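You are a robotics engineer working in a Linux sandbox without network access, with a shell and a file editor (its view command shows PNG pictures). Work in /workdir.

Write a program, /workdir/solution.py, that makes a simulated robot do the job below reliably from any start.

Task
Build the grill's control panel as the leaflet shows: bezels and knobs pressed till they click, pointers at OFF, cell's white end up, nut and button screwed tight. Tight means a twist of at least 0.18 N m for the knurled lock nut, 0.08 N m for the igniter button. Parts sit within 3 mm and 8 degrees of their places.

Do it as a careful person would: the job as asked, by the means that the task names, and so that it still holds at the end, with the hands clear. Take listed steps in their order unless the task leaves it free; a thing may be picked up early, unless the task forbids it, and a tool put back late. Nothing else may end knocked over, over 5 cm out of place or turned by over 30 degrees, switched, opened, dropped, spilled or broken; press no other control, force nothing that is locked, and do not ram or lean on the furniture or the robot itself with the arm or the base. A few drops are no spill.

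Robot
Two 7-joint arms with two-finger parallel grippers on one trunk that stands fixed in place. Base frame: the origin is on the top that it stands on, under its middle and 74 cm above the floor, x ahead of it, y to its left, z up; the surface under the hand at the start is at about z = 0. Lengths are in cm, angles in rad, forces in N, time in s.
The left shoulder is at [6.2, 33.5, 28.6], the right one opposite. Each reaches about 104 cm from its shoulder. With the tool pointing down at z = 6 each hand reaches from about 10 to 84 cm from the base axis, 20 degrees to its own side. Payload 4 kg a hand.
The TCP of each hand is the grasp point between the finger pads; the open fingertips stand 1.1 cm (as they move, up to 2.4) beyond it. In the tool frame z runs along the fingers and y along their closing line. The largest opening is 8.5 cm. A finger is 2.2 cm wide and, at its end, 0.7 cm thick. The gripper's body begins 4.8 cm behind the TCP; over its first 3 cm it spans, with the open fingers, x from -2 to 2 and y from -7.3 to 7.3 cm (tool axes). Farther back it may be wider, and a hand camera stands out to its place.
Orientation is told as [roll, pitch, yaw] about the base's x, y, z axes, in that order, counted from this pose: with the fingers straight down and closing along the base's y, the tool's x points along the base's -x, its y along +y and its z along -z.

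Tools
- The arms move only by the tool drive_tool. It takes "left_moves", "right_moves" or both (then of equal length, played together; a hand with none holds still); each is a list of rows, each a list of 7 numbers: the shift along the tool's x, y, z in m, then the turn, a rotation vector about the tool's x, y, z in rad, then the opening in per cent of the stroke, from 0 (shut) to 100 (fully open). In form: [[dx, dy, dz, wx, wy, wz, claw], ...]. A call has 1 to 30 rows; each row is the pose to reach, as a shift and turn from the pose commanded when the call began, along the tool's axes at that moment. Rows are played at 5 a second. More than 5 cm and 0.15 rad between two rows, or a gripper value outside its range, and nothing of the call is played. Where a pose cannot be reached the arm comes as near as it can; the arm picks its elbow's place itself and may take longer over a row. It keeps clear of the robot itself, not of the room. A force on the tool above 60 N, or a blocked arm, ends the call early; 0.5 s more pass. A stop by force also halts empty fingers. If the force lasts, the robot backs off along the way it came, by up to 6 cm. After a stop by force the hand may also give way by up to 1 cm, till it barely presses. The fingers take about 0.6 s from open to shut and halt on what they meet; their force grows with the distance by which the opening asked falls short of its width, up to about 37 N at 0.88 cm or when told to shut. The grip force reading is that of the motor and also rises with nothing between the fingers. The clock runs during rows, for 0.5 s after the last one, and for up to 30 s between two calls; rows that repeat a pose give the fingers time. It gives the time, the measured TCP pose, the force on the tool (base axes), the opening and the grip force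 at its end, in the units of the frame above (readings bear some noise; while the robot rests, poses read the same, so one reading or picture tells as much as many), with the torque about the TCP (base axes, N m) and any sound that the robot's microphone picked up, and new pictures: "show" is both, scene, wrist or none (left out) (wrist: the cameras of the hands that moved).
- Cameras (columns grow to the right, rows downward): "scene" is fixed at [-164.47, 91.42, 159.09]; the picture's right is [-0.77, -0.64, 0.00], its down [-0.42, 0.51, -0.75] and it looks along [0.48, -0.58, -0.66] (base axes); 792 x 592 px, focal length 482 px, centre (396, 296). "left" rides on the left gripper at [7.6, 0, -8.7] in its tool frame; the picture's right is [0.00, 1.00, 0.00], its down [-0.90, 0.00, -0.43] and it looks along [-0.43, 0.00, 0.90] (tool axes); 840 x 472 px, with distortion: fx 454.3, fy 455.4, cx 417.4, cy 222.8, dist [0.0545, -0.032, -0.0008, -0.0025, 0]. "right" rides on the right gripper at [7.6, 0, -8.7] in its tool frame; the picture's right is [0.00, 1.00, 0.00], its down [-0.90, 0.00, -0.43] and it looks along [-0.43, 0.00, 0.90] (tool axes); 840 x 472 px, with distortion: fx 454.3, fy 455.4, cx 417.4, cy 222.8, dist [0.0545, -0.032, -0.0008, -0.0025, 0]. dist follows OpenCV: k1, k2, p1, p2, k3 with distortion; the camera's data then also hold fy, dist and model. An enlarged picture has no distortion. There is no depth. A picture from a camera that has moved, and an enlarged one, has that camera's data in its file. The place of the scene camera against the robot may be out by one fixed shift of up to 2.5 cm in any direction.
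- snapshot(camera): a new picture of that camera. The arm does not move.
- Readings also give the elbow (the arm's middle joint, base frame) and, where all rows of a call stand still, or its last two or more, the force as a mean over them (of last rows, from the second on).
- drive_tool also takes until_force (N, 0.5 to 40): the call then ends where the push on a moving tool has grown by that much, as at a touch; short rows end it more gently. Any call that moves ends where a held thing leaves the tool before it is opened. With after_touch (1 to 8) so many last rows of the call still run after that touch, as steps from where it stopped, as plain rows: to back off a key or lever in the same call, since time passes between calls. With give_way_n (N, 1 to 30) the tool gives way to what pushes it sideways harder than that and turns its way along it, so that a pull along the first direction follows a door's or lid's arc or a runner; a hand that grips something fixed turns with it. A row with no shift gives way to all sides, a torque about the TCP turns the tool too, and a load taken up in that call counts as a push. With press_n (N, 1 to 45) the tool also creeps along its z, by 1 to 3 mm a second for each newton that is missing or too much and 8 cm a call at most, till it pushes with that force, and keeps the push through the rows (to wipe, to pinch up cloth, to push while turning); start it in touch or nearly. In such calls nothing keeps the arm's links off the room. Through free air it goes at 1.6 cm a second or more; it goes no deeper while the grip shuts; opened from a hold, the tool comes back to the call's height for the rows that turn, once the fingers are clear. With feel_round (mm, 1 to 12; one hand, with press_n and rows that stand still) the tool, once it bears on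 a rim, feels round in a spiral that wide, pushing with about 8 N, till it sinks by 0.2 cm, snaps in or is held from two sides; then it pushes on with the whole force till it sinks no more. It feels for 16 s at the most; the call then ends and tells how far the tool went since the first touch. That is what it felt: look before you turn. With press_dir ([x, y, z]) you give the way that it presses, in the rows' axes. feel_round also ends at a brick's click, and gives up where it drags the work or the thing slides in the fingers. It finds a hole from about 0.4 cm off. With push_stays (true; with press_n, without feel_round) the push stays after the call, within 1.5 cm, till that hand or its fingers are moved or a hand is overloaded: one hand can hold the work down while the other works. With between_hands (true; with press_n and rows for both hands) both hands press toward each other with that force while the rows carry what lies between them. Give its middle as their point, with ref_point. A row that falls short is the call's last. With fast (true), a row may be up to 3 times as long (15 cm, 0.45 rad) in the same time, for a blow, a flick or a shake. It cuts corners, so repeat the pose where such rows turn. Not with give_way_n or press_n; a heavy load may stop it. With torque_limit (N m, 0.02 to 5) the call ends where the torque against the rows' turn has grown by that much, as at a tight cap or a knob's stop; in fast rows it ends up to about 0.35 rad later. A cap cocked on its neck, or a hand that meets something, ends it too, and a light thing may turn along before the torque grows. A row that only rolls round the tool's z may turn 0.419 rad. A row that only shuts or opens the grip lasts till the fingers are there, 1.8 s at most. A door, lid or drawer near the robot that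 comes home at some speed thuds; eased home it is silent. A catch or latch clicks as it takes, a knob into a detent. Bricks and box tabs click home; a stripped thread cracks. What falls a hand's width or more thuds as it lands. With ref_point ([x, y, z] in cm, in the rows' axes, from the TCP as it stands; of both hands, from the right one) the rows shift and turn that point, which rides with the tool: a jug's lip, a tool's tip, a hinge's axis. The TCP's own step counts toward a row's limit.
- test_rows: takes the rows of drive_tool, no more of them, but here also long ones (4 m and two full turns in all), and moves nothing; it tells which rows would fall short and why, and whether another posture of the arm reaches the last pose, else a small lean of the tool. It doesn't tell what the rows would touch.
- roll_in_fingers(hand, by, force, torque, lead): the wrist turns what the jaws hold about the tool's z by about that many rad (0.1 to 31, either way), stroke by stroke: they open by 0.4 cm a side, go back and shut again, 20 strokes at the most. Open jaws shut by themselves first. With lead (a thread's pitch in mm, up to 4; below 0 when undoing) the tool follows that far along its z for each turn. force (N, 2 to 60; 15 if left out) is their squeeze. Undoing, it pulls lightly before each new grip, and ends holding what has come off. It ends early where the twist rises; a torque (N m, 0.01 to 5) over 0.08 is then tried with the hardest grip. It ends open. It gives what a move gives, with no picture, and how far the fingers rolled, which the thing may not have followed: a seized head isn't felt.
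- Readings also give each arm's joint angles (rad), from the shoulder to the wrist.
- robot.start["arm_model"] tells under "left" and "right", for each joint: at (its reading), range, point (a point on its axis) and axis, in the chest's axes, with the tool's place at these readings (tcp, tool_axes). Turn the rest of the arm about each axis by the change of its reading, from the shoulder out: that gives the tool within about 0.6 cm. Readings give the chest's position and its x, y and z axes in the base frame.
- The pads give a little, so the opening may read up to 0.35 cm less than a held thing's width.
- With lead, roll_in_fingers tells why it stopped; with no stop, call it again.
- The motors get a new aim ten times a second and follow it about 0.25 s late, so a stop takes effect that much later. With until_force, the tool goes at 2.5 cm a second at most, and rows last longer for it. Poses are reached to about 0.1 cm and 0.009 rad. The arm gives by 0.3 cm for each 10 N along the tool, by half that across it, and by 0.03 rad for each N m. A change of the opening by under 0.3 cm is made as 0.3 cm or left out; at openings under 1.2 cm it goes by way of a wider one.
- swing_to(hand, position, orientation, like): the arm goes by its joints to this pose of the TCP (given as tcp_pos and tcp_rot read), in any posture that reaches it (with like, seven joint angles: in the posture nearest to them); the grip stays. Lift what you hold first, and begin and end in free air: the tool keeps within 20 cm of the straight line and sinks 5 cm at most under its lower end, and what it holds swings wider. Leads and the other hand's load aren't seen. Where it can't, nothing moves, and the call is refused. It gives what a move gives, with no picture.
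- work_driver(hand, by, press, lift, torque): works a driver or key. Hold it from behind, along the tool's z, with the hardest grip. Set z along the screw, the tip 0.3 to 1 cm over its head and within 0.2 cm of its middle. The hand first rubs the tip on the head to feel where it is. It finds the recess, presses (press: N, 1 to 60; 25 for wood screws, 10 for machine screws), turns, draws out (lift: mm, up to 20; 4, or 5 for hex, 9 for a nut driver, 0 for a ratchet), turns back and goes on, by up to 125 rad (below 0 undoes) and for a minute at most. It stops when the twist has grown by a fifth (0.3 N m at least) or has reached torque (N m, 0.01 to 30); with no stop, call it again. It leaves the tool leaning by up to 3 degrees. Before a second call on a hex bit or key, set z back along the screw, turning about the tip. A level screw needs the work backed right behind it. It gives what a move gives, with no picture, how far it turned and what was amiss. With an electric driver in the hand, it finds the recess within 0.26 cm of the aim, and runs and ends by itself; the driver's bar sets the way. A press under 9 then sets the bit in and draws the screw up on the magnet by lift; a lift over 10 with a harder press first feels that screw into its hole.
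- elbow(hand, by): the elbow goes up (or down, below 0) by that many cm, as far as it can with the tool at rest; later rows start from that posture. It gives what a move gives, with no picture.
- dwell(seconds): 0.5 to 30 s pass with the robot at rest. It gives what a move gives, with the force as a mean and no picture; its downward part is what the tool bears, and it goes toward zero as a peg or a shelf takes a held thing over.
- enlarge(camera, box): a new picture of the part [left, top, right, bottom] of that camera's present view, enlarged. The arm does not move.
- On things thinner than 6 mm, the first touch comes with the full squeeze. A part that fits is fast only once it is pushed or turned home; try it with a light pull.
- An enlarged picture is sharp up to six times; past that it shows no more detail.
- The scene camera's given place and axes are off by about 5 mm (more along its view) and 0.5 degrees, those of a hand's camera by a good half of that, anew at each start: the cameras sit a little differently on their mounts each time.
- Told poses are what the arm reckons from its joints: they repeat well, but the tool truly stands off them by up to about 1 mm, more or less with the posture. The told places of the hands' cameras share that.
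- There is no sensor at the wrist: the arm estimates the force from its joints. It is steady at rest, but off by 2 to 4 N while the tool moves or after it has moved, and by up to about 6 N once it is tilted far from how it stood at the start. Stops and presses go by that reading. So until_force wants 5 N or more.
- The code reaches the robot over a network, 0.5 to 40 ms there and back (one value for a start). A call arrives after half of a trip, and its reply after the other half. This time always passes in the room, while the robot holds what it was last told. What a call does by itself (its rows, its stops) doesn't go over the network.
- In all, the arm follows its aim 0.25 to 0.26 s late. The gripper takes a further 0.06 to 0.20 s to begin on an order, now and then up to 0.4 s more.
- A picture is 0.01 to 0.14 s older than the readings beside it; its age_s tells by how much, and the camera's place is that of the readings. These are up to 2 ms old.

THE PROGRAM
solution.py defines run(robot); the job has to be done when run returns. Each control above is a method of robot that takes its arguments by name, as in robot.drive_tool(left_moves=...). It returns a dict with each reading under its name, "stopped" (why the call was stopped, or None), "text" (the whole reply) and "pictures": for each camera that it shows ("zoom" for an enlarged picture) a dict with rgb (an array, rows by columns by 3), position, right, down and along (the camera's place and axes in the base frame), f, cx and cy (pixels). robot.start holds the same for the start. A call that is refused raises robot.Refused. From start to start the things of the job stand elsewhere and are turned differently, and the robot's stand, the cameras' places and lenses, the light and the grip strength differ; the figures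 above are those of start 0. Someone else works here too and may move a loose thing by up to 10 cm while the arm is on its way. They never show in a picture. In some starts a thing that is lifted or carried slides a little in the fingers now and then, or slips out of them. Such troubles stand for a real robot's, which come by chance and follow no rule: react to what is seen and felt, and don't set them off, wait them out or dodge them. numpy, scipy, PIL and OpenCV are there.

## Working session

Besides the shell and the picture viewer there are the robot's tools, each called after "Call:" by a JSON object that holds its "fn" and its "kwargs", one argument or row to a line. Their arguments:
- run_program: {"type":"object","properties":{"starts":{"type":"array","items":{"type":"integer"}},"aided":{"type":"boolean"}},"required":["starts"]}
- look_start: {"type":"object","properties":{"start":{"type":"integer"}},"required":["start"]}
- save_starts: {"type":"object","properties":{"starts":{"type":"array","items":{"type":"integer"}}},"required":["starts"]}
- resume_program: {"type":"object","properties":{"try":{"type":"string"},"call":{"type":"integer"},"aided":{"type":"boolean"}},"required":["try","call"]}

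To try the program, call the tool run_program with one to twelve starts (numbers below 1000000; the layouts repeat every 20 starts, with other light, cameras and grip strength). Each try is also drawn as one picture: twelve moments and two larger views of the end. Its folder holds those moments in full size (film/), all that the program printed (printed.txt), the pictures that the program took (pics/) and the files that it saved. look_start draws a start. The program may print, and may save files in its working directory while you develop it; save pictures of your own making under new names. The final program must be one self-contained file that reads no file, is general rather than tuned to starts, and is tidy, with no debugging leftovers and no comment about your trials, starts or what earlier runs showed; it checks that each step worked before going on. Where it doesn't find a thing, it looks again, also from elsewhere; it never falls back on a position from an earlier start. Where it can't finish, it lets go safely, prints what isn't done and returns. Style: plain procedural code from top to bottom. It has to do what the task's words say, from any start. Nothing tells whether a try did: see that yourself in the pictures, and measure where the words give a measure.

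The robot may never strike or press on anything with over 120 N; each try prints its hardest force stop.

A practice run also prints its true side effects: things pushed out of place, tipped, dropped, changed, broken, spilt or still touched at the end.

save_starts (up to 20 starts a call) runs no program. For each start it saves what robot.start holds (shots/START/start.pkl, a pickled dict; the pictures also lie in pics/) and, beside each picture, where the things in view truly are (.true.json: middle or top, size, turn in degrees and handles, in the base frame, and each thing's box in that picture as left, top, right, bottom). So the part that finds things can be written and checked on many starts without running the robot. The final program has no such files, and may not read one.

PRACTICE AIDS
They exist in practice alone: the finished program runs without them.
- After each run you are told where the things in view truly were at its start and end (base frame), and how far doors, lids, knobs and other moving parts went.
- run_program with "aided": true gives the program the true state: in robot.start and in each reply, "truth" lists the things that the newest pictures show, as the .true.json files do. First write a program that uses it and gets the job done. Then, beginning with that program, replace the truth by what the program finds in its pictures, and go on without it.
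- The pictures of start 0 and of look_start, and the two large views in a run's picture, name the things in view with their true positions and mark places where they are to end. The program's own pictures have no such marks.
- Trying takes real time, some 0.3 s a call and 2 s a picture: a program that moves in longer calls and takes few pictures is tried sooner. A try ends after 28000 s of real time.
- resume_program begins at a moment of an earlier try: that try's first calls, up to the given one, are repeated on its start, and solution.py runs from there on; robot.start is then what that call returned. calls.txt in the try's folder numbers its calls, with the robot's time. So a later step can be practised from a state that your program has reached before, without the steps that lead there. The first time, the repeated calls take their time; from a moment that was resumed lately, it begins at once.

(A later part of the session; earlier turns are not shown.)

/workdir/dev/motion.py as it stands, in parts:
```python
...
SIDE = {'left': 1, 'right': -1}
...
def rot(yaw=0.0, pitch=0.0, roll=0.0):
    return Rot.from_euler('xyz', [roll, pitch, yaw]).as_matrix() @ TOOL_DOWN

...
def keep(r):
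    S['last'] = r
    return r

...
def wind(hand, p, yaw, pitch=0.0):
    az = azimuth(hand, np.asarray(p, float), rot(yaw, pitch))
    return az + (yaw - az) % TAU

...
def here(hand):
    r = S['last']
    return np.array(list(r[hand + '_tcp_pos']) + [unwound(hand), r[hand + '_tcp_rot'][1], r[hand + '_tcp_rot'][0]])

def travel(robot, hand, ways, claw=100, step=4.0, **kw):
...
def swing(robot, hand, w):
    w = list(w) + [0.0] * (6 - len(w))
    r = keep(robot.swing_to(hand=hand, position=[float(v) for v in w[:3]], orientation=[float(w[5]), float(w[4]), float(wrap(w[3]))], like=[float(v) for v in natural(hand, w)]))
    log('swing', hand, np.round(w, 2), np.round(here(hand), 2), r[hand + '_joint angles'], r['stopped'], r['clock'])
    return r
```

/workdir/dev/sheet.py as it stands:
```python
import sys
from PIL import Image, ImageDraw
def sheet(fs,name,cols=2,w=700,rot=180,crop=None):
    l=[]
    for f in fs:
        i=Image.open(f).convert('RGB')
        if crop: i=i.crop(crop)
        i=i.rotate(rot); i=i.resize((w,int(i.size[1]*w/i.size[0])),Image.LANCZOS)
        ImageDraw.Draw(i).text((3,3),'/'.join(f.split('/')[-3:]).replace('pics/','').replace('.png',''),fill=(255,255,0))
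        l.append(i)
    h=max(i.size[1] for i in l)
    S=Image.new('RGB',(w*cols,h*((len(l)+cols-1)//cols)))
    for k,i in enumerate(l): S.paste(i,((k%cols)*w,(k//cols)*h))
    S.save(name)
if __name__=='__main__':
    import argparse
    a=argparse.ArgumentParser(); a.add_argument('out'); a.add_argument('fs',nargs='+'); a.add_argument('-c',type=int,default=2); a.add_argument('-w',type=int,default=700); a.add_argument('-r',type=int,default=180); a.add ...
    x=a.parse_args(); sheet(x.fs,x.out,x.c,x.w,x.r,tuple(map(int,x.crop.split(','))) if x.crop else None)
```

```bash
cd /workdir; cat > dev/data.py <<'E'
import pickle, glob, json, numpy as np, cv2
def survey(s):
    return pickle.load(open(f'/workdir/runs/{"007" if s<10 else "008"}_start{s}/survey.pkl','rb'))
def truth(s):
    seen={}
    for v in survey(s):
        for t in v['truth']: seen[(t['name'],tuple(t['centre']))]=t
    for c in ('scene','left','right'):
        for t in json.load(open(f'/workdir/shots/{s}/pics/000_{c}.true.json'))['things']: seen[(t['name'],tuple(t['centre']))]=t
    return list(seen.values())
def project(pic,P):
    d=np.asarray(P,float)-pic['position']
    z=np.maximum(d@pic['along'],1e-3); x=d@pic['right']/z; y=d@pic['down']/z
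    if 'dist' in pic:
        k1,k2,p1,p2,_=pic['dist']; r2=np.minimum(x*x+y*y,2.0); g=1+k1*r2+k2*r2*r2
        x,y=x*g+2*p1*x*y+p2*(r2+2*x*x), y*g+p1*(r2+2*y*y)+2*p2*x*y
    return np.stack([pic['cx']+pic['f']*x,pic['cy']+pic.get('fy',pic['f'])*y],-1)
E
cat > /tmp/m.py <<'E'
import sys; sys.path.insert(0,'/workdir/dev')
from data import *
import collections
res=0.2
xs=np.arange(80,-12,-res); ys=np.arange(80,-85,-res)
X,Y=np.meshgrid(xs,ys,indexing='ij'); P=np.stack([X,Y,0*X],-1)
fm=np.ones((472,840),np.uint8)
cv2.fillPoly(fm,[np.array([[0,472],[0,420],[60,420],[160,335],[210,285],[262,285],[268,360],[200,472]]),np.array([[840,472],[840,420],[780,420],[680,335],[630,285],[578,285],[572,360],[640,472]])],0)
for s in range(20):
    best=np.full(X.shape,1e9); M=np.zeros(X.shape+(3,),np.uint8)
    for v in survey(s):
        pic=v['pic']; uv=project(pic,P).astype(np.float32)
        im=cv2.remap(pic['rgb'],uv[...,0],uv[...,1],cv2.INTER_LINEAR); ok=cv2.remap(fm,uv[...,0],uv[...,1],cv2.INTER_NEAREST)>0
        d=np.hypot(X-pic['position'][0],Y-pic['position'][1]); t=ok&(d<best); best[t]=d[t]; M[t]=im[t]
    cv2.imwrite(f'/tmp/mos{s:02d}.png',M[...,::-1])
    c=collections.Counter(t['name'] for t in truth(s))
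    print(s,[c[n] for n in ('gas valve','igniter module','igniter cell','knurled lock nut','igniter button','knob bezel','control knob')],[t['tilt'] for t in truth(s) if t['name']=='igniter cell'], [ (t['centre'],t['yaw']) for t in truth(s) if t['name']=='leaflet'], survey(s)[0]['pic']['f'], survey(s)[9]['pic']['f'])
E
python3 /tmp/m.py; python3 dev/sheet.py /tmp/a.png /tmp/mos{00,02,05,07,12,14}.png -w 780 -r 0
```

```text
0 [4, 1, 1, 1, 1, 4, 4] [0] [] 454.3 454.3
1 [4, 1, 1, 1, 1, 4, 4] [0] [([63.9, 4.0, 13.3], -90.0)] 454.3 454.3
2 [4, 1, 1, 1, 0, 4, 4] [0] [] 454.3 454.3
3 [4, 1, 1, 1, 1, 4, 4] [0] [([63.9, -5.8, 13.3], -88.0)] 454.3 454.3
4 [4, 1, 1, 1, 1, 4, 4] [0] [([63.0, 1.2, 13.3], -92.0)] 454.3 454.3
5 [4, 1, 1, 1, 1, 4, 4] [0] [] 454.3 454.3
6 [4, 1, 1, 1, 1, 4, 4] [0] [([63.9, -3.3, 13.3], -88.0)] 454.3 454.3
7 [4, 1, 1, 1, 1, 4, 4] [0] [] 454.3 454.3
8 [4, 1, 1, 1, 1, 4, 4] [0] [([63.9, -1.0, 13.3], -90.0)] 454.3 454.3
9 [4, 1, 1, 1, 0, 4, 4] [0] [] 454.3 454.3
10 [4, 1, 1, 1, 1, 4, 4] [0] [] 454.3 454.3
11 [4, 1, 1, 1, 0, 4, 4] [0] [] 454.3 454.3
12 [4, 1, 1, 1, 1, 4, 4] [0] [([59.3, 1.3, 13.3], -90.0)] 454.3 454.3
13 [4, 1, 1, 1, 1, 4, 4] [0] [] 454.3 454.3
14 [4, 1, 1, 1, 1, 4, 4] [0] [([52.4, 61.0, 13.3], -90.0), ([54.6, -19.6, 13.3], -90.0)] 454.3 454.3
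15 [4, 1, 1, 1, 1, 4, 4] [0] [] 454.3 454.3
16 [4, 1, 1, 1, 1, 4, 4] [0] [([64.4, -8.9, 13.3], -88.0)] 454.3 454.3
17 [4, 1, 1, 1, 1, 4, 4] [0] [([58.1, 4.0, 13.3], -91.0)] 454.3 454.3
18 [4, 1, 1, 1, 1, 4, 4] [0] [([62.5, -23.3, 13.3], -89.0)] 454.3 454.3
19 [4, 1, 1, 1, 1, 4, 4] [0] [([64.2, -4.5, 13.3], -90.0)] 454.3 454.3
```

View /tmp/a.png

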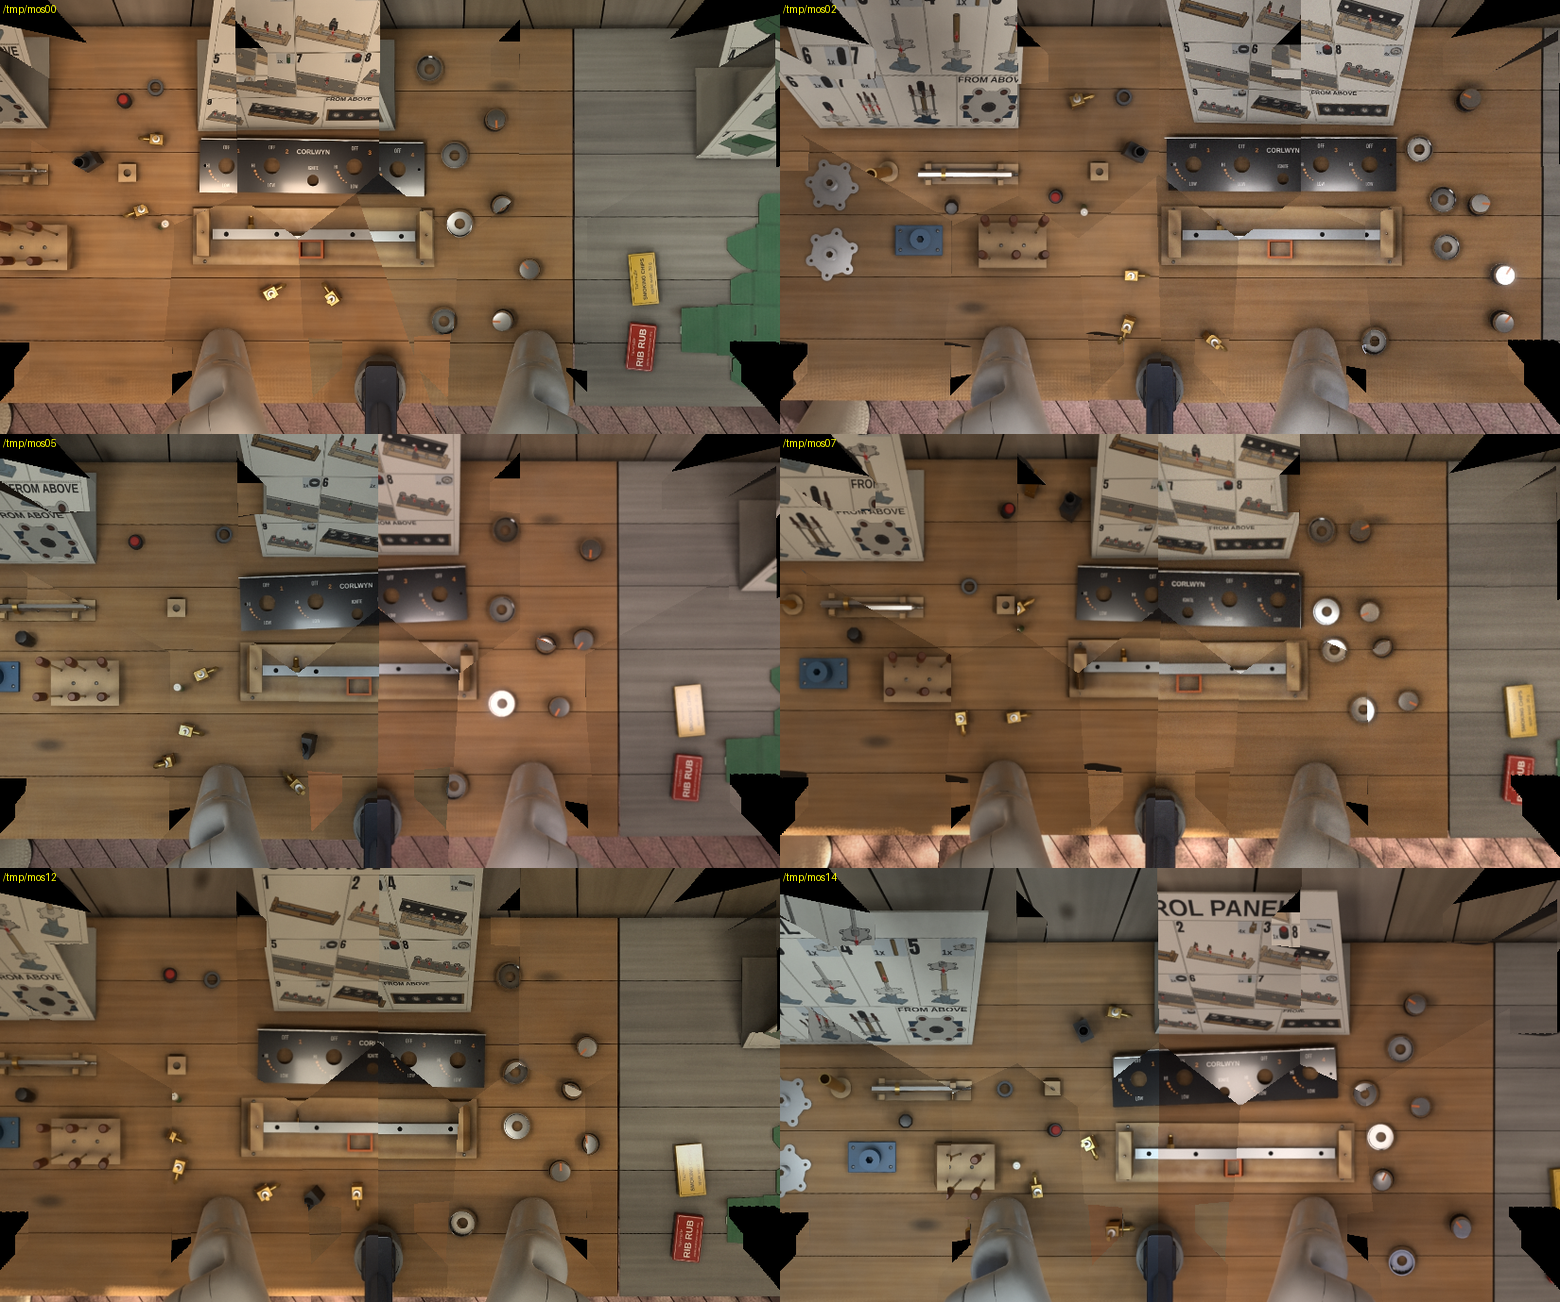

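```bash
cd /workdir
cat dev/motion.py > solution.py; cat >> solution.py <<'E'

CAM_P = np.array([7.6, 0, -8.7])
CAM_A = np.array([-0.4308, 0, 0.9024])
OUT = []
def view(robot, hand, tag, P, dist, yaw, pitch, sizes):
    yaw = math.radians(yaw)
    R = rot(yaw, pitch)
    p = np.asarray(P, float) - R @ (CAM_A * dist + CAM_P)
    y = wind(hand, p, yaw, pitch)
    h = here(hand)
    z = max(24, p[2])
    r = travel(robot, hand, [[h[0], h[1], max(h[2], 24), h[3], h[4]], [p[0], p[1], z, y, pitch], [p[0], p[1], p[2], y, pitch]])
    r = travel(robot, hand, [[p[0], p[1], p[2], y, pitch]])
    for size in sizes:
        w = min(454 * size / dist / 2, 222)
        z = robot.enlarge(camera=hand, box=[417 - w * 1.77, 223 - w, 417 + w * 1.77, 223 + w])
        OUT.append(dict(tag=tag, hand=hand, pic=z['pictures']['zoom'], pos=r[hand + '_tcp_pos'], rot=r[hand + '_tcp_rot']))
    pickle.dump(OUT, open('views.pkl', 'wb'))

def run(robot):
    keep(robot.start)
    for hand in ('left', 'right'):
        s = SIDE[hand]
        h = here(hand)
        travel(robot, hand, [[min(h[0], 40), h[1], 38, h[3]], [32, h[1] + 0.6 * (40 * s - h[1]), 40, h[3]]])
        swing(robot, hand, [32, 45 * s, 40, s * math.pi / 2])
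    J = [30.5, 14.2, 3]
    for yaw, pitch, dist in ((0, 0.445, 36), (180, 0.445, 36), (170, 0.0, 38), (10, 0.0, 38), (90, 0.445, 50), (270, 0.2, 48)):
        view(robot, 'left', 'jig', J, dist, yaw, pitch, [40])
    view(robot, 'left', 'pocket', [28, 14.2, 2], 26, 0, 0.445, [9])
    view(robot, 'left', 'pocket', [28, 14.2, 2], 28, -50, -0.4, [9])
    view(robot, 'left', 'post', [30.5, 36.5, 4], 28, 175, -0.4, [12]) if False else None
    view(robot, 'left', 'post', [30.5, -8.3, 4], 30, -50, -0.6, [12])
    view(robot, 'left', 'post', [30.5, -8.3, 5], 26, -20, 0.445, [13])
    view(robot, 'left', 'panel', [44.8, -9, 2], 30, -30, -0.5, [10])
    view(robot, 'left', 'panel', [44.8, 14.2, 1], 36, 0, 0.3, [40])
    view(robot, 'left', 'panel', [44.8, 14.2, 1], 50, 90, 0.445, [60])
    travel(robot, 'left', [[32, 50, 36, here('left')[3]]])
    view(robot, 'right', 'valve', [18.3, 10.2, 3.2], 30, 125, -0.75, [8])
    view(robot, 'right', 'valve', [18.3, 10.2, 3.2], 25, 125, 0.445, [8])
    view(robot, 'right', 'valve', [18.3, 10.2, 3.2], 25, 215, 0.0, [8])
    view(robot, 'right', 'panel', [44.8, -9.8, 1.7], 32, 60, -0.7, [9])
    view(robot, 'right', 'bezel', [47.4, -16.0, 0.7], 30, 100, -0.7, [6]) if False else None
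    view(robot, 'right', 'knob', [54.6, -24.3, 1.6], 24, 90, -0.6, [6])
    view(robot, 'right', 'bezel', [47.4, -16.0, 0.7], 24, 80, -0.6, [6])
E
```

```text
(no output)
```

Call:
{"fn": "run_program", "kwargs": {
  "starts": [0]
}}

```text
start 0: the program ran to its end; ended at 148 s after 72 calls; force stops 0; side effects: none; picture: runs/009_start0/film.png
truly, at the start (base frame, cm): control panel middle [44.8, 14.2, 1.7], turned -91.0 degrees; gas valve middle [34.7, 51.9, 3.2], turned 19.0 degrees; gas valve middle [50.4, 48.1, 3.2], turned -5.0 degrees; gas valve middle [18.3, 10.2, 3.2], turned -55.0 degrees; igniter module middle [45.6, 60.6, 3.7], turned -57.0 degrees; igniter cell middle [32.1, 46.3, 2.5], turned -71.0 degrees; knob bezel middle [12.5, -13.5, 0.7], turned 109.0 degrees; control knob middle [13.0, -26.5, 1.6], turned -4.0 degrees; knob bezel middle [33.2, -17.0, 0.7], turned -22.0 degrees; control knob middle [23.3, -31.9, 1.6], turned -48.0 degrees; knob bezel middle [47.4, -16.0, 0.7], turned 174.0 degrees; control knob middle [37.1, -25.6, 1.6], turned 62.0 degrees; knob bezel middle [65.5, -10.8, 0.7], turned 107.0 degrees; control knob middle [54.6, -24.3, 1.6], turned 93.0 degrees; knurled lock nut middle [61.3, 47.4, 0.5], turned 168.0 degrees; igniter button middle [58.4, 53.8, 1.3], turned 147.0 degrees
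truly, at the end (base frame, cm): control panel middle [44.8, 14.2, 1.7], turned -91.0 degrees; gas valve middle [34.7, 51.9, 3.2], turned 19.0 degrees; gas valve middle [50.4, 48.1, 3.2], turned -5.0 degrees; gas valve middle [18.3, 10.2, 3.2], turned -55.0 degrees; gas valve middle [18.8, 22.6, 3.2], turned -151.0 degrees; igniter module middle [45.6, 60.6, 3.7], turned -57.0 degrees; igniter cell middle [32.1, 46.3, 2.5], turned -71.0 degrees; knob bezel middle [12.5, -13.5, 0.7], turned 109.0 degrees; control knob middle [13.0, -26.5, 1.6], turned -4.0 degrees; knob bezel middle [33.2, -17.0, 0.7], turned -22.0 degrees; control knob middle [23.3, -31.9, 1.6], turned -48.0 degrees; knob bezel middle [47.4, -16.0, 0.7], turned 174.0 degrees; control knob middle [37.1, -25.6, 1.6], turned 62.0 degrees; knob bezel middle [65.5, -10.8, 0.7], turned 107.0 degrees; control knob middle [54.6, -24.3, 1.6], turned 93.0 degrees; knurled lock nut middle [61.3, 47.4, 0.5], turned 168.0 degrees
```

```bash
cd /workdir/runs/009_start0; python3 - <<'E'
import pickle,cv2,numpy as np
V=pickle.load(open('views.pkl','rb'))
for i,v in enumerate(V):
    cv2.imwrite(f'/tmp/v{i:02d}.png',v['pic']['rgb'][...,::-1]); print(i,v['tag'],v['pos'],v['rot'],round(v['pic']['f']))
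E
python3 ../../dev/sheet.py /tmp/a.png /tmp/v{07,08,10,13,16,17,18,14}.png -w 620
```

```text
0 jig [33.59, 14.22, 27.89] [-0.002, 0.445, -0.002] 492
1 jig [27.43, 14.18, 27.88] [0.003, 0.443, 3.141] 492
2 jig [39.19, 12.62, 28.61] [0.0, -0.002, 2.964] 492
3 jig [21.88, 12.62, 28.55] [0.0, 0.0, 0.171] 492
4 jig [30.49, 17.26, 41.88] [0.0, 0.44, 1.569] 600
5 jig [30.57, 20.16, 39.5] [-0.002, 0.199, -1.572] 576
6 pocket [31.12, 14.17, 16.86] [-0.002, 0.438, -0.002] 1377
7 pocket [21.21, 22.29, 22.95] [0.0, -0.398, -0.88] 1482
8 post [21.02, 2.98, 18.97] [0.004, -0.597, -0.878] 1192
9 post [33.45, -9.43, 20.0] [-0.003, 0.445, -0.348] 955
10 panel [33.13, -2.2, 15.56] [-0.007, -0.501, -0.517] 1429
11 panel [44.24, 14.18, 26.07] [0.004, 0.297, 0.007] 492
12 panel [44.8, 17.36, 39.94] [0.002, 0.449, 1.576] 492
13 valve [27.77, -3.28, 13.01] [0.002, -0.749, 2.178] 1786
14 valve [16.54, 12.73, 17.01] [0.007, 0.445, 2.184] 1490
15 valve [20.9, 12.03, 17.04] [0.0, 0.0, -2.532] 1490
16 panel [35.95, -25.18, 13.19] [-0.003, -0.698, 1.05] 1694
17 knob [54.58, -33.87, 10.76] [0.002, -0.592, 1.566] 1904
18 bezel [45.71, -25.44, 9.85] [-0.004, -0.595, 1.393] 1904
```

View /tmp/a.png

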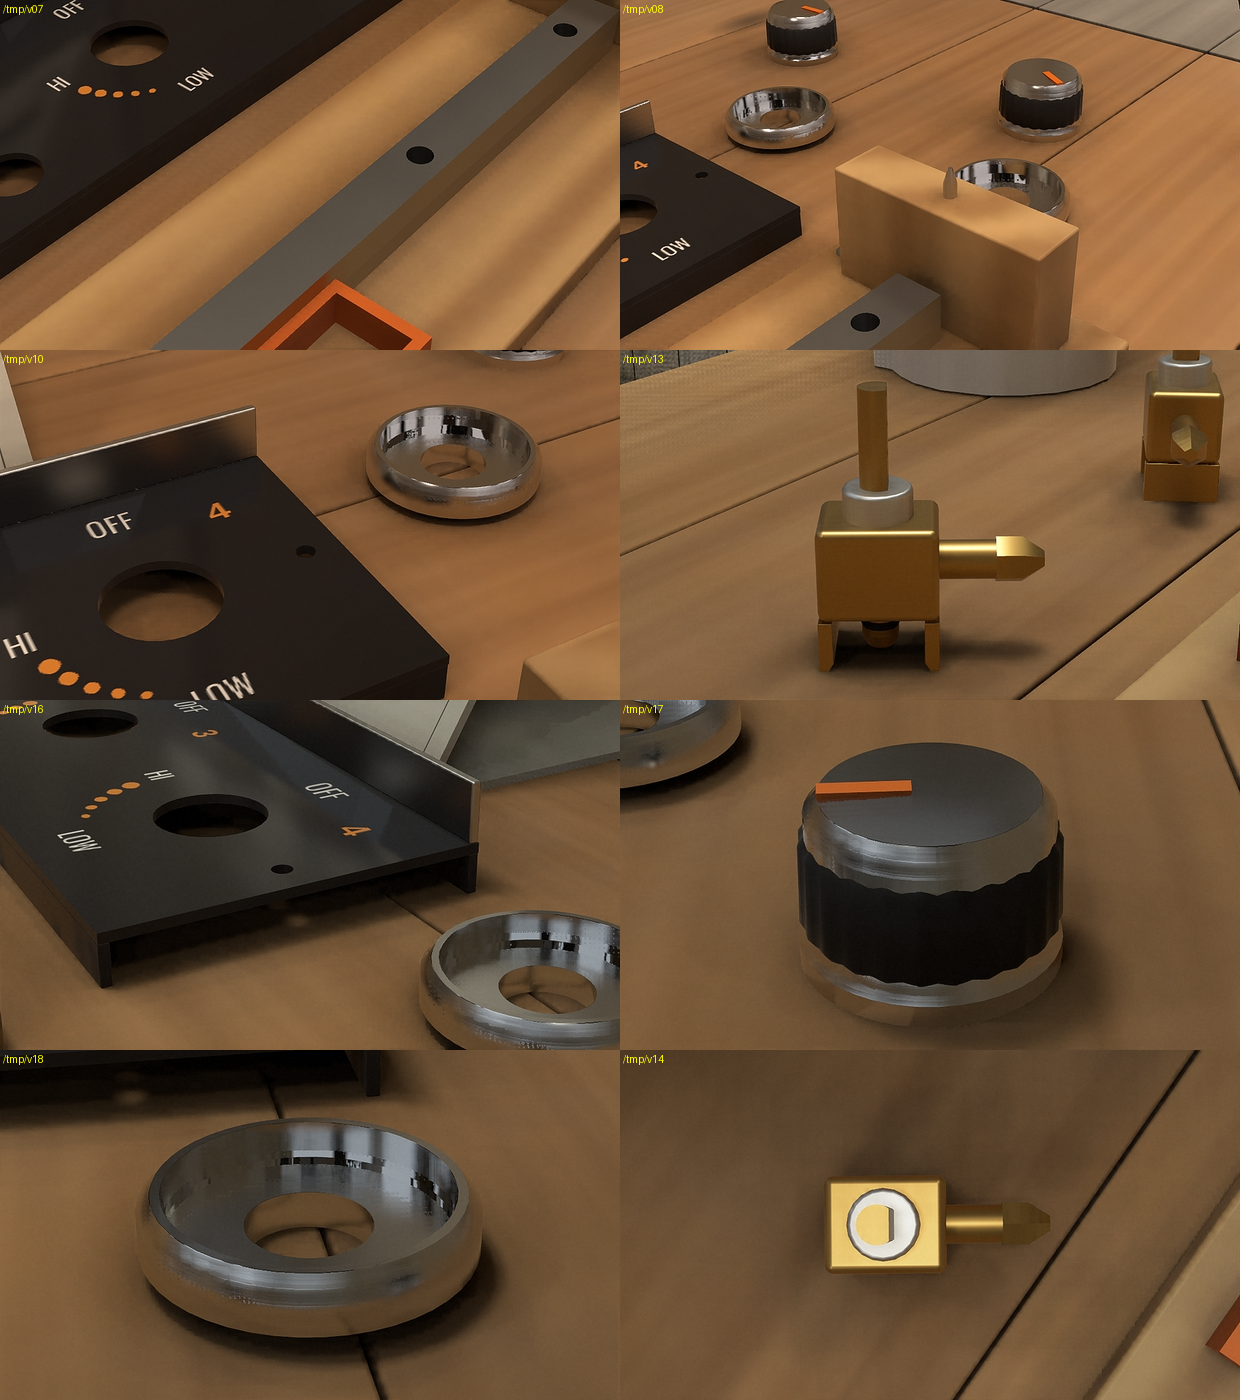

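```bash
cd /workdir; cat > dev/vision.py <<'E'
import math
import numpy as np
import cv2
from scipy.spatial.transform import Rotation as Rot

def axes_of(pic):
    return np.column_stack([pic['right'], pic['down'], pic['along']]).astype(float)

def remount(pic, mount):
    A = axes_of(pic)
    B = A @ Rot.from_rotvec(mount[3:]).as_matrix()
    return dict(pic, position=np.asarray(pic['position'], float) + A @ mount[:3], right=B[:, 0], down=B[:, 1], along=B[:, 2])

def project(pic, points):
    d = np.asarray(points, float) - pic['position']
    z = np.maximum(d @ pic['along'], 1e-3)
    x, y = d @ pic['right'] / z, d @ pic['down'] / z
    if 'dist' in pic:
        k1, k2, p1, p2 = pic['dist'][:4]
        r2 = np.minimum(x * x + y * y, 2.0)
        g = 1 + k1 * r2 + k2 * r2 * r2
        x, y = x * g + 2 * p1 * x * y + p2 * (r2 + 2 * x * x), y * g + p1 * (r2 + 2 * y * y) + 2 * p2 * x * y
    return np.stack([pic['cx'] + pic['f'] * x, pic['cy'] + pic.get('fy', pic['f']) * y], -1)

def backproject(pic, uv, z):
    uv=np.asarray(uv,float)
    x,y=(uv[...,0]-pic['cx'])/pic['f'],(uv[...,1]-pic['cy'])/pic.get('fy',pic['f'])
    d=x[...,None]*pic['right']+y[...,None]*pic['down']+pic['along']
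    return pic['position']+d*((z-pic['position'][2])/d[...,2])[...,None]

def sample(image, uv):
    shape = uv.shape[:-1]
    uv = uv.reshape(-1, uv.shape[-2], 2).astype(np.float32)
    out = cv2.remap(image, uv[..., 0], uv[..., 1], cv2.INTER_LINEAR, borderMode=cv2.BORDER_REPLICATE)
    return out.reshape(shape + image.shape[2:])

def ring(x, y, z, r, n=36):
    a = np.arange(n) * 2 * math.pi / n
    return np.stack([x + r * np.cos(a), y + r * np.sin(a), z + 0 * a, -np.sin(a), np.cos(a), 0 * a], 1)

def stroke(a, b, n):
    a, b = np.array(a, float), np.array(b, float)
    return np.hstack([a + np.linspace(0, 1, n)[:, None] * (b - a), np.tile((b - a) / np.linalg.norm(b - a), (n, 1))])

def placed(edges, x, y, yaw, z=0.0):
    R = Rot.from_euler('z', yaw).as_matrix()
    return np.hstack([edges[:, :3] @ R.T + [x, y, z], edges[:, 3:6] @ R.T])

def smooth(pic):
    if 'soft' not in pic:
        pic['soft'] = cv2.GaussianBlur(np.sqrt(pic['rgb'].astype(np.float32) / 255 + 0.01), (0, 0), 0.8)
    return pic['soft']

def edge_hits(pic, edges, reach):
    uv = project(pic, edges[:, :3])
    t = project(pic, edges[:, :3] + 0.01 * edges[:, 3:6]) - uv
    t /= np.linalg.norm(t, axis=1, keepdims=True) + 1e-9
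    n = np.stack([-t[:, 1], t[:, 0]], 1)
    scale = pic['f'] / np.maximum((edges[:, :3] - pic['position']) @ pic['along'], 1.0)
    span = max(2.0, reach * float(np.median(scale)))
    s = np.arange(-math.ceil(span) - 2, math.ceil(span) + 2.1, 0.5)
    at = uv[:, None] + s[None, :, None] * n[:, None]
    prof = sum(sample(smooth(pic), at + k * t[:, None]) for k in (-1.5, 0, 1.5)) / 3
    g = np.linalg.norm(prof[:, 4:] - prof[:, :-4], axis=2)
    s = s[2:-2]
    peak = np.zeros_like(g, bool)
    peak[:, 1:-1] = (g[:, 1:-1] >= g[:, :-2]) & (g[:, 1:-1] >= g[:, 2:])
    k = np.clip(np.argmax(peak * g * np.exp(-(s / span) ** 2), 1), 1, len(s) - 2)
    i = np.arange(len(k))
    a, b, c = g[i, k - 1], g[i, k], g[i, k + 1]
    off = s[k] + 0.25 * np.clip((a - c) / np.minimum(a - 2 * b + c, -1e-9), -1, 1)
    h, w = pic['rgb'].shape[:2]
    inside = (uv[:, 0] > 3) & (uv[:, 0] < w - 4) & (uv[:, 1] > 3) & (uv[:, 1] < h - 4)
    weight = inside * peak[i, k] * b * b / (b * b + 0.03 ** 2)
    return uv + off[:, None] * n, n / scale[:, None], weight

def fit_edges(pics, model, start, reaches, stiff=None, camera=None, quiet=True):
    """model(params) -> edge points; camera(pic, params) -> pic. Residuals in cm."""
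    start = np.array(start, float)
    q = start.copy()
    stiff = np.zeros(len(q)) + (1e-3 if stiff is None else stiff)
    camera = camera or (lambda pic, q: pic)
    for p in pics: smooth(p)
    for reach in reaches:
        hits = [edge_hits(camera(p, q), model(q), reach) for p in pics]
        weight = np.concatenate([h[2] for h in hits])
        def misses(q):
            e = model(q)[:, :3]
            return np.concatenate([((project(camera(p, q), e) - h[0]) * h[1]).sum(1) for p, h in zip(pics, hits)])
        for _ in range(3):
            r = misses(q)
            J = np.column_stack([(misses(q + d) - r) / 1e-4 for d in 1e-4 * np.eye(len(q))])
            w = weight / (1 + (r / (0.4 * reach)) ** 2) ** 2
            q -= np.linalg.solve(J.T @ (J * w[:, None]) + np.diag(stiff ** 2), J.T @ (w * r) + stiff ** 2 * (q - start))
    r = misses(q)
    return q, r, weight
E
cat > /tmp/m.py <<'E'
import sys; sys.path.insert(0,'/workdir/dev')
from vision import *
import pickle
np.set_printoptions(precision=3,suppress=True,linewidth=200)
V=pickle.load(open('/workdir/runs/009_start0/views.pkl','rb'))
# dark hole blobs
from scipy.optimize import least_squares
H0=np.array([[30.5,14.2+d,3.2] for d in (-19,-8.7,8.7,19)])
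obs=[]
for i in range(6):
    p=V[i]['pic']; g=p['rgb'].max(2).astype(np.float32)
    uv=project(p,H0)
    for k,(u,v) in enumerate(uv):
        u,v=int(u),int(v)
        if not(20<u<820 and 20<v<455): continue
        w=g[v-18:v+19,u-18:u+19]
        n,lab,st,cen=cv2.connectedComponentsWithStats((w<0.5*(w.min()+np.percentile(w,60))*0.8).astype(np.uint8))
        c=[(np.linalg.norm(cen[j]-18),j) for j in range(1,n) if 35<st[j,4]<160 and abs(st[j,2]-st[j,3])<5]
        if c: obs.append((i,k,cen[min(c)[1]]+[u-18,v-18]))
print(len(obs))
def res(q):
    H=q[6:].reshape(4,3)
    return np.concatenate([project(remount(V[i]['pic'],q[:6]),H[k])-uv for i,k,uv in obs]+[q[:3]*0.1,q[3:6]*5])
s=least_squares(res,np.r_[np.zeros(6),H0.ravel()],loss='soft_l1')
print(s.x[:6]); print(s.x[6:].reshape(4,3)); 
for o,r in zip(obs,s.fun[:-6].reshape(-1,2)): print(o[:2],r,end='; ')
E
python3 /tmp/m.py
```

```text
21
[-0.046  0.142 -0.535  0.001  0.001  0.006]
[[29.854 -4.927  3.176]
 [29.958  5.248  3.157]
 [30.116 22.535  3.142]
 [30.21  32.762  3.065]]
(0, 0) [-0.448 -0.112]; (0, 1) [-0.644  0.102]; (0, 2) [-0.562  0.252]; (0, 3) [-0.126  0.229]; (1, 0) [-0.25  -0.204]; (1, 1) [-0.012 -0.309]; (1, 2) [ 0.402 -0.237]; (1, 3) [ 0.161 -0.283]; (2, 0) [0.002 0.054]; (2, 1) [0.351 0.089]; (2, 2) [0.528 0.351]; (2, 3) [-0.062  0.315]; (3, 0) [-0.066  0.027]; (3, 1) [0.065 0.017]; (3, 2) [0.168 0.108]; (3, 3) [ 0.263 -0.255]; (4, 1) [0.359 0.558]; (4, 2) [0.066 0.87 ]; (5, 0) [-0.077 -0.33 ]; (5, 1) [-0.011 -0.479]; (5, 2) [-0.09  -0.624]; 
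```

```bash
cd /workdir; cat > dev/show.py <<'E'
import sys; sys.path.insert(0,'/workdir/dev')
from vision import *
def overlay(pic, edges, name, scale=1, crop=None, pad=25):
    im=pic['rgb'][...,::-1].copy(); uv=project(pic,edges[:,:3])
    im=cv2.resize(im,None,fx=scale,fy=scale,interpolation=cv2.INTER_CUBIC)
    for u,v in (uv+0.5)*scale-0.5:
        if abs(u)<1e4 and abs(v)<1e4: cv2.circle(im,(int(u*16),int(v*16)),14,(0,255,0),-1,cv2.LINE_AA,4)
    if crop:
        a=np.maximum((uv.min(0)-pad)*scale,0).astype(int); b=((uv.max(0)+pad)*scale).astype(int); im=im[a[1]:b[1],a[0]:b[0]]
    if name: cv2.imwrite(name,im)
    return im
def tile(ims,name,cols=4,size=300):
    out=[]
    for im in ims:
        s=size/max(im.shape[:2]); im=cv2.resize(im,None,fx=s,fy=s,interpolation=cv2.INTER_AREA)
        c=np.zeros((size,size,3),np.uint8); c[:im.shape[0],:im.shape[1]]=im[:size,:size]; out.append(c)
    while len(out)%cols: out.append(np.zeros((size,size,3),np.uint8))
    cv2.imwrite(name,np.vstack([np.hstack(out[i:i+cols]) for i in range(0,len(out),cols)]))
def box(x,y,z,a,b,n=8,inset=0.1):
    c=[(x-a,y-b),(x+a,y-b),(x+a,y+b),(x-a,y+b)]
    out=[]
    for i in range(4):
        p,q=np.array(c[i]+(z,)),np.array(c[(i+1)%4]+(z,)); out.append(stroke(p+(q-p)*inset,q-(q-p)*inset,n))
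    return np.vstack(out)
E
cat > /tmp/m.py <<'E'
import sys; sys.path.insert(0,'/workdir/dev')
from show import *
import pickle
np.set_printoptions(precision=3,suppress=True,linewidth=200)
V=pickle.load(open('/workdir/runs/009_start0/views.pkl','rb'))
mount=np.array([-0.046,0.142,-0.535,0.001,0.001,0.006])
P=[remount(v['pic'],mount) for v in V]
J=(30.035,13.9,-0.0094)
def f(name,idx,model,q0,reaches=(0.5,0.3,0.2,0.1,0.08)):
    q,r,w=fit_edges([P[i] for i in idx],model,q0,reaches)
    print(name,q,'rms',np.sqrt((w*np.minimum(r*r,0.01)).sum()/w.sum()))
    return model(q)
ims=[]
e1=f('holes x y yaw a b z r',range(6),lambda q: placed(np.vstack([ring(0,d,q[5],q[6],20) for d in (-q[4],-q[3],q[3],q[4])]),*q[:3]),[*J,8.65,18.85,3.14,0.42],(0.2,0.1,0.1))
e2=f('bar',range(6),lambda q: placed(np.vstack([stroke([s*q[0],-20,q[1]],[s*q[0],20,q[1]],30) for s in(-1,1)]),*J),[1.0,3.14],(0.2,0.1,0.1))
e3=f('pocket x y z ao bo ai bi',[0,1,2,3,4,5,6,7],lambda q: placed(np.vstack([box(q[0],q[1],q[2],q[3],q[4]),box(q[0],q[1],q[2],q[5],q[6])]),*J),[-2.95,0,2.5,1.9,2.55,1.5,2.1],(0.25,0.15,0.1,0.1))
e4=f('post',[0,1,2,3,5,8,9],lambda q: placed(box(q[0],-q[1],q[2],q[3],q[4]),*J),[0,22.4,6.3,4.3,1.1],(0.6,0.4,0.25,0.15,0.1))
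PN=(44.8,14.2,math.radians(-1))
e5=f('panel holes x y yaw | a b z r xi ri xh',[0,3,4,10,11,12],lambda q: placed(np.vstack([ring(0,d,q[5],q[6],24) for d in (-q[4],-q[3],q[3],q[4])]+[ring(q[7],0,q[5],q[8],24)]),*q[:3]),[*PN,8.65,18.85,1.5,1.7,-3.0,1.15],(0.4,0.3,0.2,0.1,0.1))
E=np.vstack([e1,e2,e3,e4,e5])
for i in (6,8,9,10,11,0): overlay(P[i],E,f'/tmp/o{i}.png')
E
python3 /tmp/m.py;  python3 dev/sheet.py /tmp/a.png /tmp/o{6,8,9,10,11,0}.png -w 700 -r 0
```

```text
holes x y yaw a b z r [30.034 13.887 -0.009  8.656 18.848  3.119  0.461] rms 0.03653917185176506
bar [1.027 3.093] rms 0.022269111000966596
pocket x y z ao bo ai bi [-2.95   0.001  2.497  1.903  2.556  1.478  2.08 ] rms 0.04156413998522399
post [ 0.007 22.823  5.936  4.533  1.209] rms 0.046275453485939456
panel holes x y yaw | a b z r xi ri xh [44.794 13.994 -0.02   8.567 18.656  1.662  1.672 -2.908  1.184] rms 0.06964942041406236
```

View /tmp/a.png

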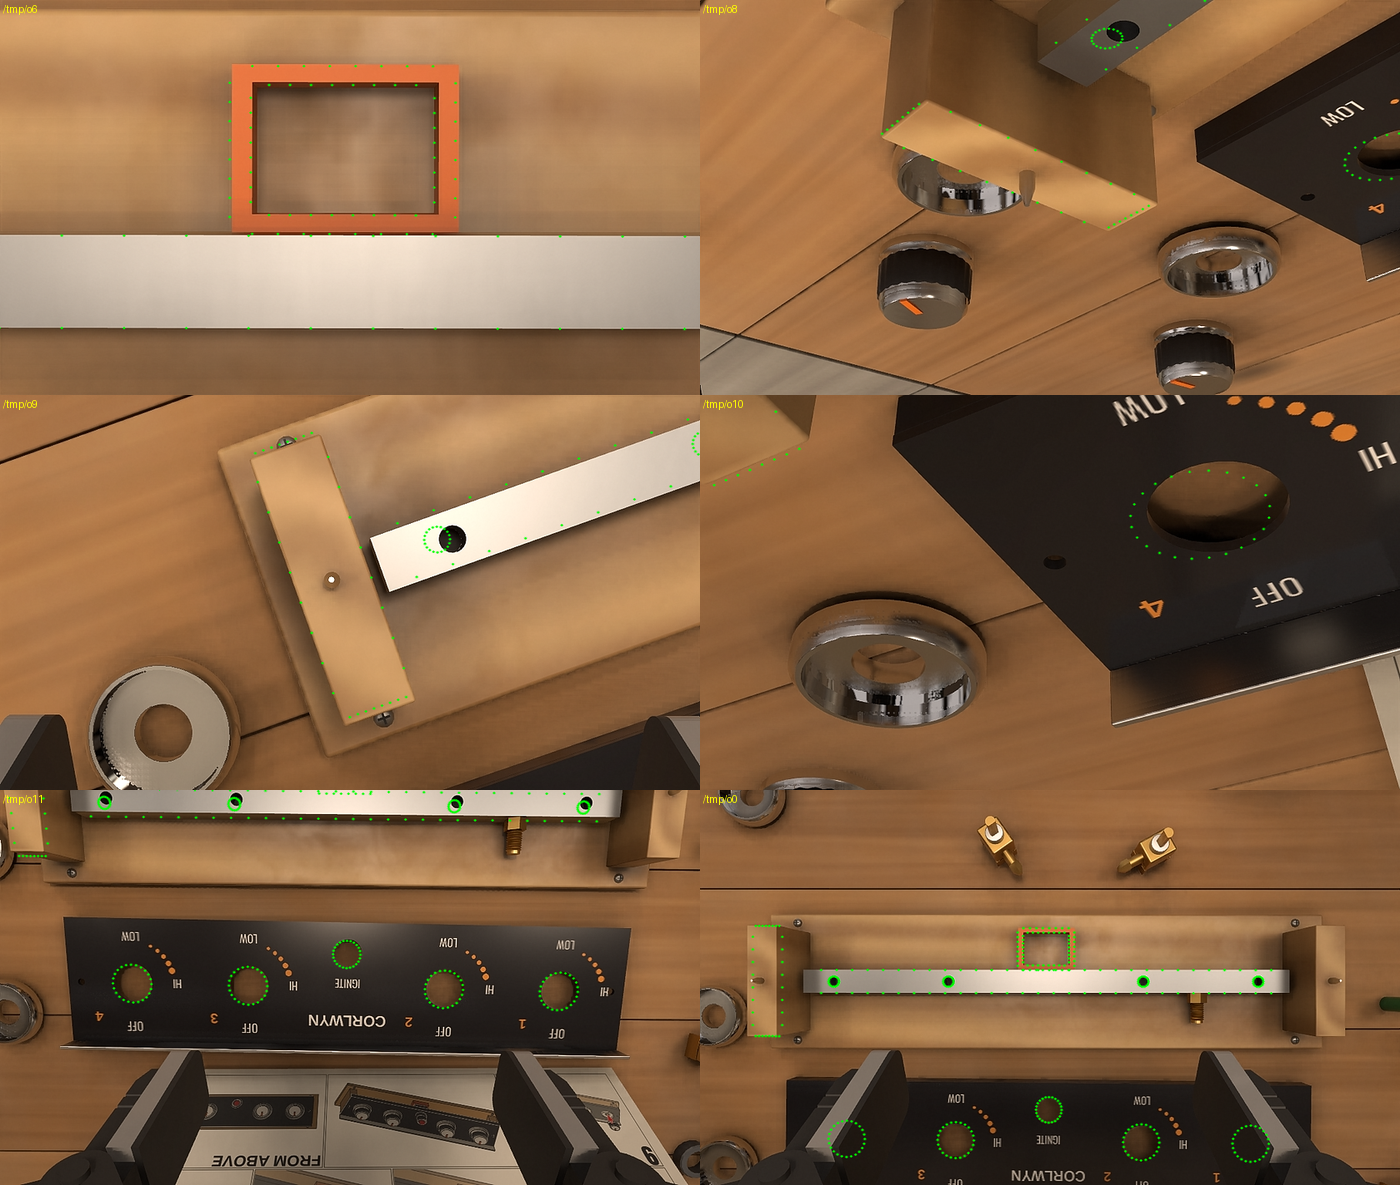

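```bash
cd /workdir; cat > /tmp/m.py <<'E'
import sys; sys.path.insert(0,'/workdir/dev')
from show import *
import pickle
np.set_printoptions(precision=3,suppress=True,linewidth=200)
V=pickle.load(open('/workdir/runs/009_start0/views.pkl','rb'))
P=[v['pic'] for v in V]
def jig(q):
    return placed(np.vstack([ring(0,d,q[11],q[12],20) for d in (-q[10],-q[9],q[9],q[10])]+[stroke([s*1.0,-19,q[11]],[s*1.0,19,q[11]],20) for s in(-1,1)]),*q[6:9])
q0=[-0.046,0.142,0.3,0.001,0.001,0.006,30.035,13.9,-0.0094,8.45,18.4,3.14,0.45,1.0]
for fs in (1e3,1e-3):
    cam=lambda p,q: dict(remount(p,q[:6]),f=p['f']*q[13])
    q,r,w=fit_edges([P[i] for i in (0,1,2,3,4,5,6,7,8,9,11)],jig,q0,(0.3,0.3,0.2,0.15,0.1,0.1),stiff=np.array([1e-3]*13+[fs]),camera=cam)
    print(q,np.sqrt((w*np.minimum(r*r,0.01)).sum()/w.sum()))
    if fs>1: Q=q
mount=Q[:6]; J=Q[6:9]
P=[remount(v['pic'],mount) for v in V]
def f(name,idx,model,q0,reaches=(0.5,0.3,0.2,0.1,0.08)):
    q,r,w=fit_edges([P[i] for i in idx],model,q0,reaches)
    print(name,q,'rms',np.sqrt((w*np.minimum(r*r,0.01)).sum()/w.sum()))
    return model(q)
e2=f('bar',range(10),lambda q: placed(np.vstack([stroke([s*q[0],-20,q[1]],[s*q[0],20,q[1]],30) for s in(-1,1)]),*J),[1.0,3.14],(0.2,0.1,0.1))
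e3=f('pocket x y z ao bo ai bi',[0,1,2,3,4,5,6,7],lambda q: placed(np.vstack([box(q[0],q[1],q[2],q[3],q[4]),box(q[0],q[1],q[2],q[5],q[6])]),*J),[-2.95,0,2.5,1.9,2.55,1.5,2.1],(0.25,0.15,0.1,0.1))
e4=f('post',[0,1,2,3,5,8,9],lambda q: placed(box(q[0],-q[1],q[2],q[3],q[4]),*J),[0,22.4,6.0,4.4,1.1],(0.4,0.25,0.15,0.1))
PN=(44.8,14.2,math.radians(-1))
e5=f('panel holes x y yaw | a b z r xi ri xh',[0,3,4,10,11,12],lambda q: placed(np.vstack([ring(0,d,q[5],q[6],24) for d in (-q[4],-q[3],q[3],q[4])]+[ring(q[7],0,q[5],q[8],24)]),*q[:3]),[*PN,8.4,18.4,1.5,1.65,-3.0,1.15],(0.4,0.3,0.2,0.1,0.1))
E=np.vstack([jig(Q),e2,e3,e4,e5])
for i in (6,8,9,10,11,0): overlay(P[i],E,f'/tmp/o{i}.png')
E
python3 /tmp/m.py;  python3 dev/sheet.py /tmp/a.png /tmp/o{8,10}.png -w 700 -r 0
```

```text
[-0.113  0.083  0.198 -0.001  0.003 -0.003 30.045 13.898 -0.001  8.477 18.455  3.144  0.453  1.   ] 0.03820357904093828
[-0.096  0.181 -0.223  0.001  0.002 -0.003 30.046 13.89   0.     8.467 18.437  3.144  0.452  1.013] 0.0370582650237665
bar [1.004 3.134] rms 0.03588181254540471
pocket x y z ao bo ai bi [-2.894  0.016  2.554  1.858  2.507  1.455  2.057] rms 0.04775688840437671
post [ 0.    22.857  5.918  4.448  1.182] rms 0.03953766633110003
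panel holes x y yaw | a b z r xi ri xh [44.786 14.067 -0.011  8.474 18.442  1.442  1.656 -2.898  1.171] rms 0.03809003996809449
```

View /tmp/a.png

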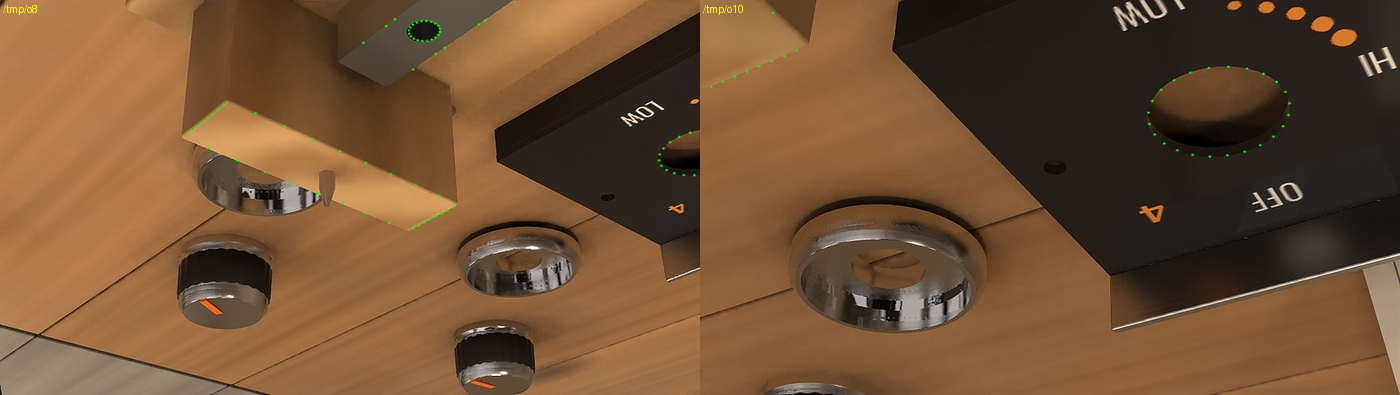

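```bash
cd /workdir
cat > /tmp/m.py <<'E'
import sys; sys.path.insert(0,'/workdir/dev')
from show import *
from data import survey, truth
rows=[]
for name,z in (('gas valve',4.0),('igniter module',6),('igniter cell',5),('knurled lock nut',1),('igniter button',2.5),('knob bezel',1.0),('control knob',3.2)):
    row=[]
    for s in range(20):
        ts=[t for t in truth(s) if t['name']==name]
        if not ts: row.append(np.zeros((72,72,3),np.uint8)); continue
        t=ts[s%len(ts)]; c=np.array(t['centre'])
        g=np.arange(-36,36)*-0.125; X,Y=np.meshgrid(c[0]+g,c[1]+g,indexing='ij')
        best=None
        for v in survey(s):
            p=v['pic']; uv=project(p,c)
            if 30<uv[0]<810 and 30<uv[1]<(440 if 290<uv[0]<550 else 265):
                d=np.linalg.norm((c-p['position'])[:2])
                if best is None or d<best[0]: best=(d,p)
        if best is None: print('none',s,name); row.append(np.zeros((72,72,3),np.uint8)); continue
        row.append(sample(best[1]['rgb'],project(best[1],np.stack([X,Y,0*X+z],-1)))[...,::-1])
    rows.append(np.hstack(row))
cv2.imwrite('/tmp/a.png',np.vstack(rows))
E
python3 /tmp/m.py
```

```text
none 6 gas valve
none 16 igniter button
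```

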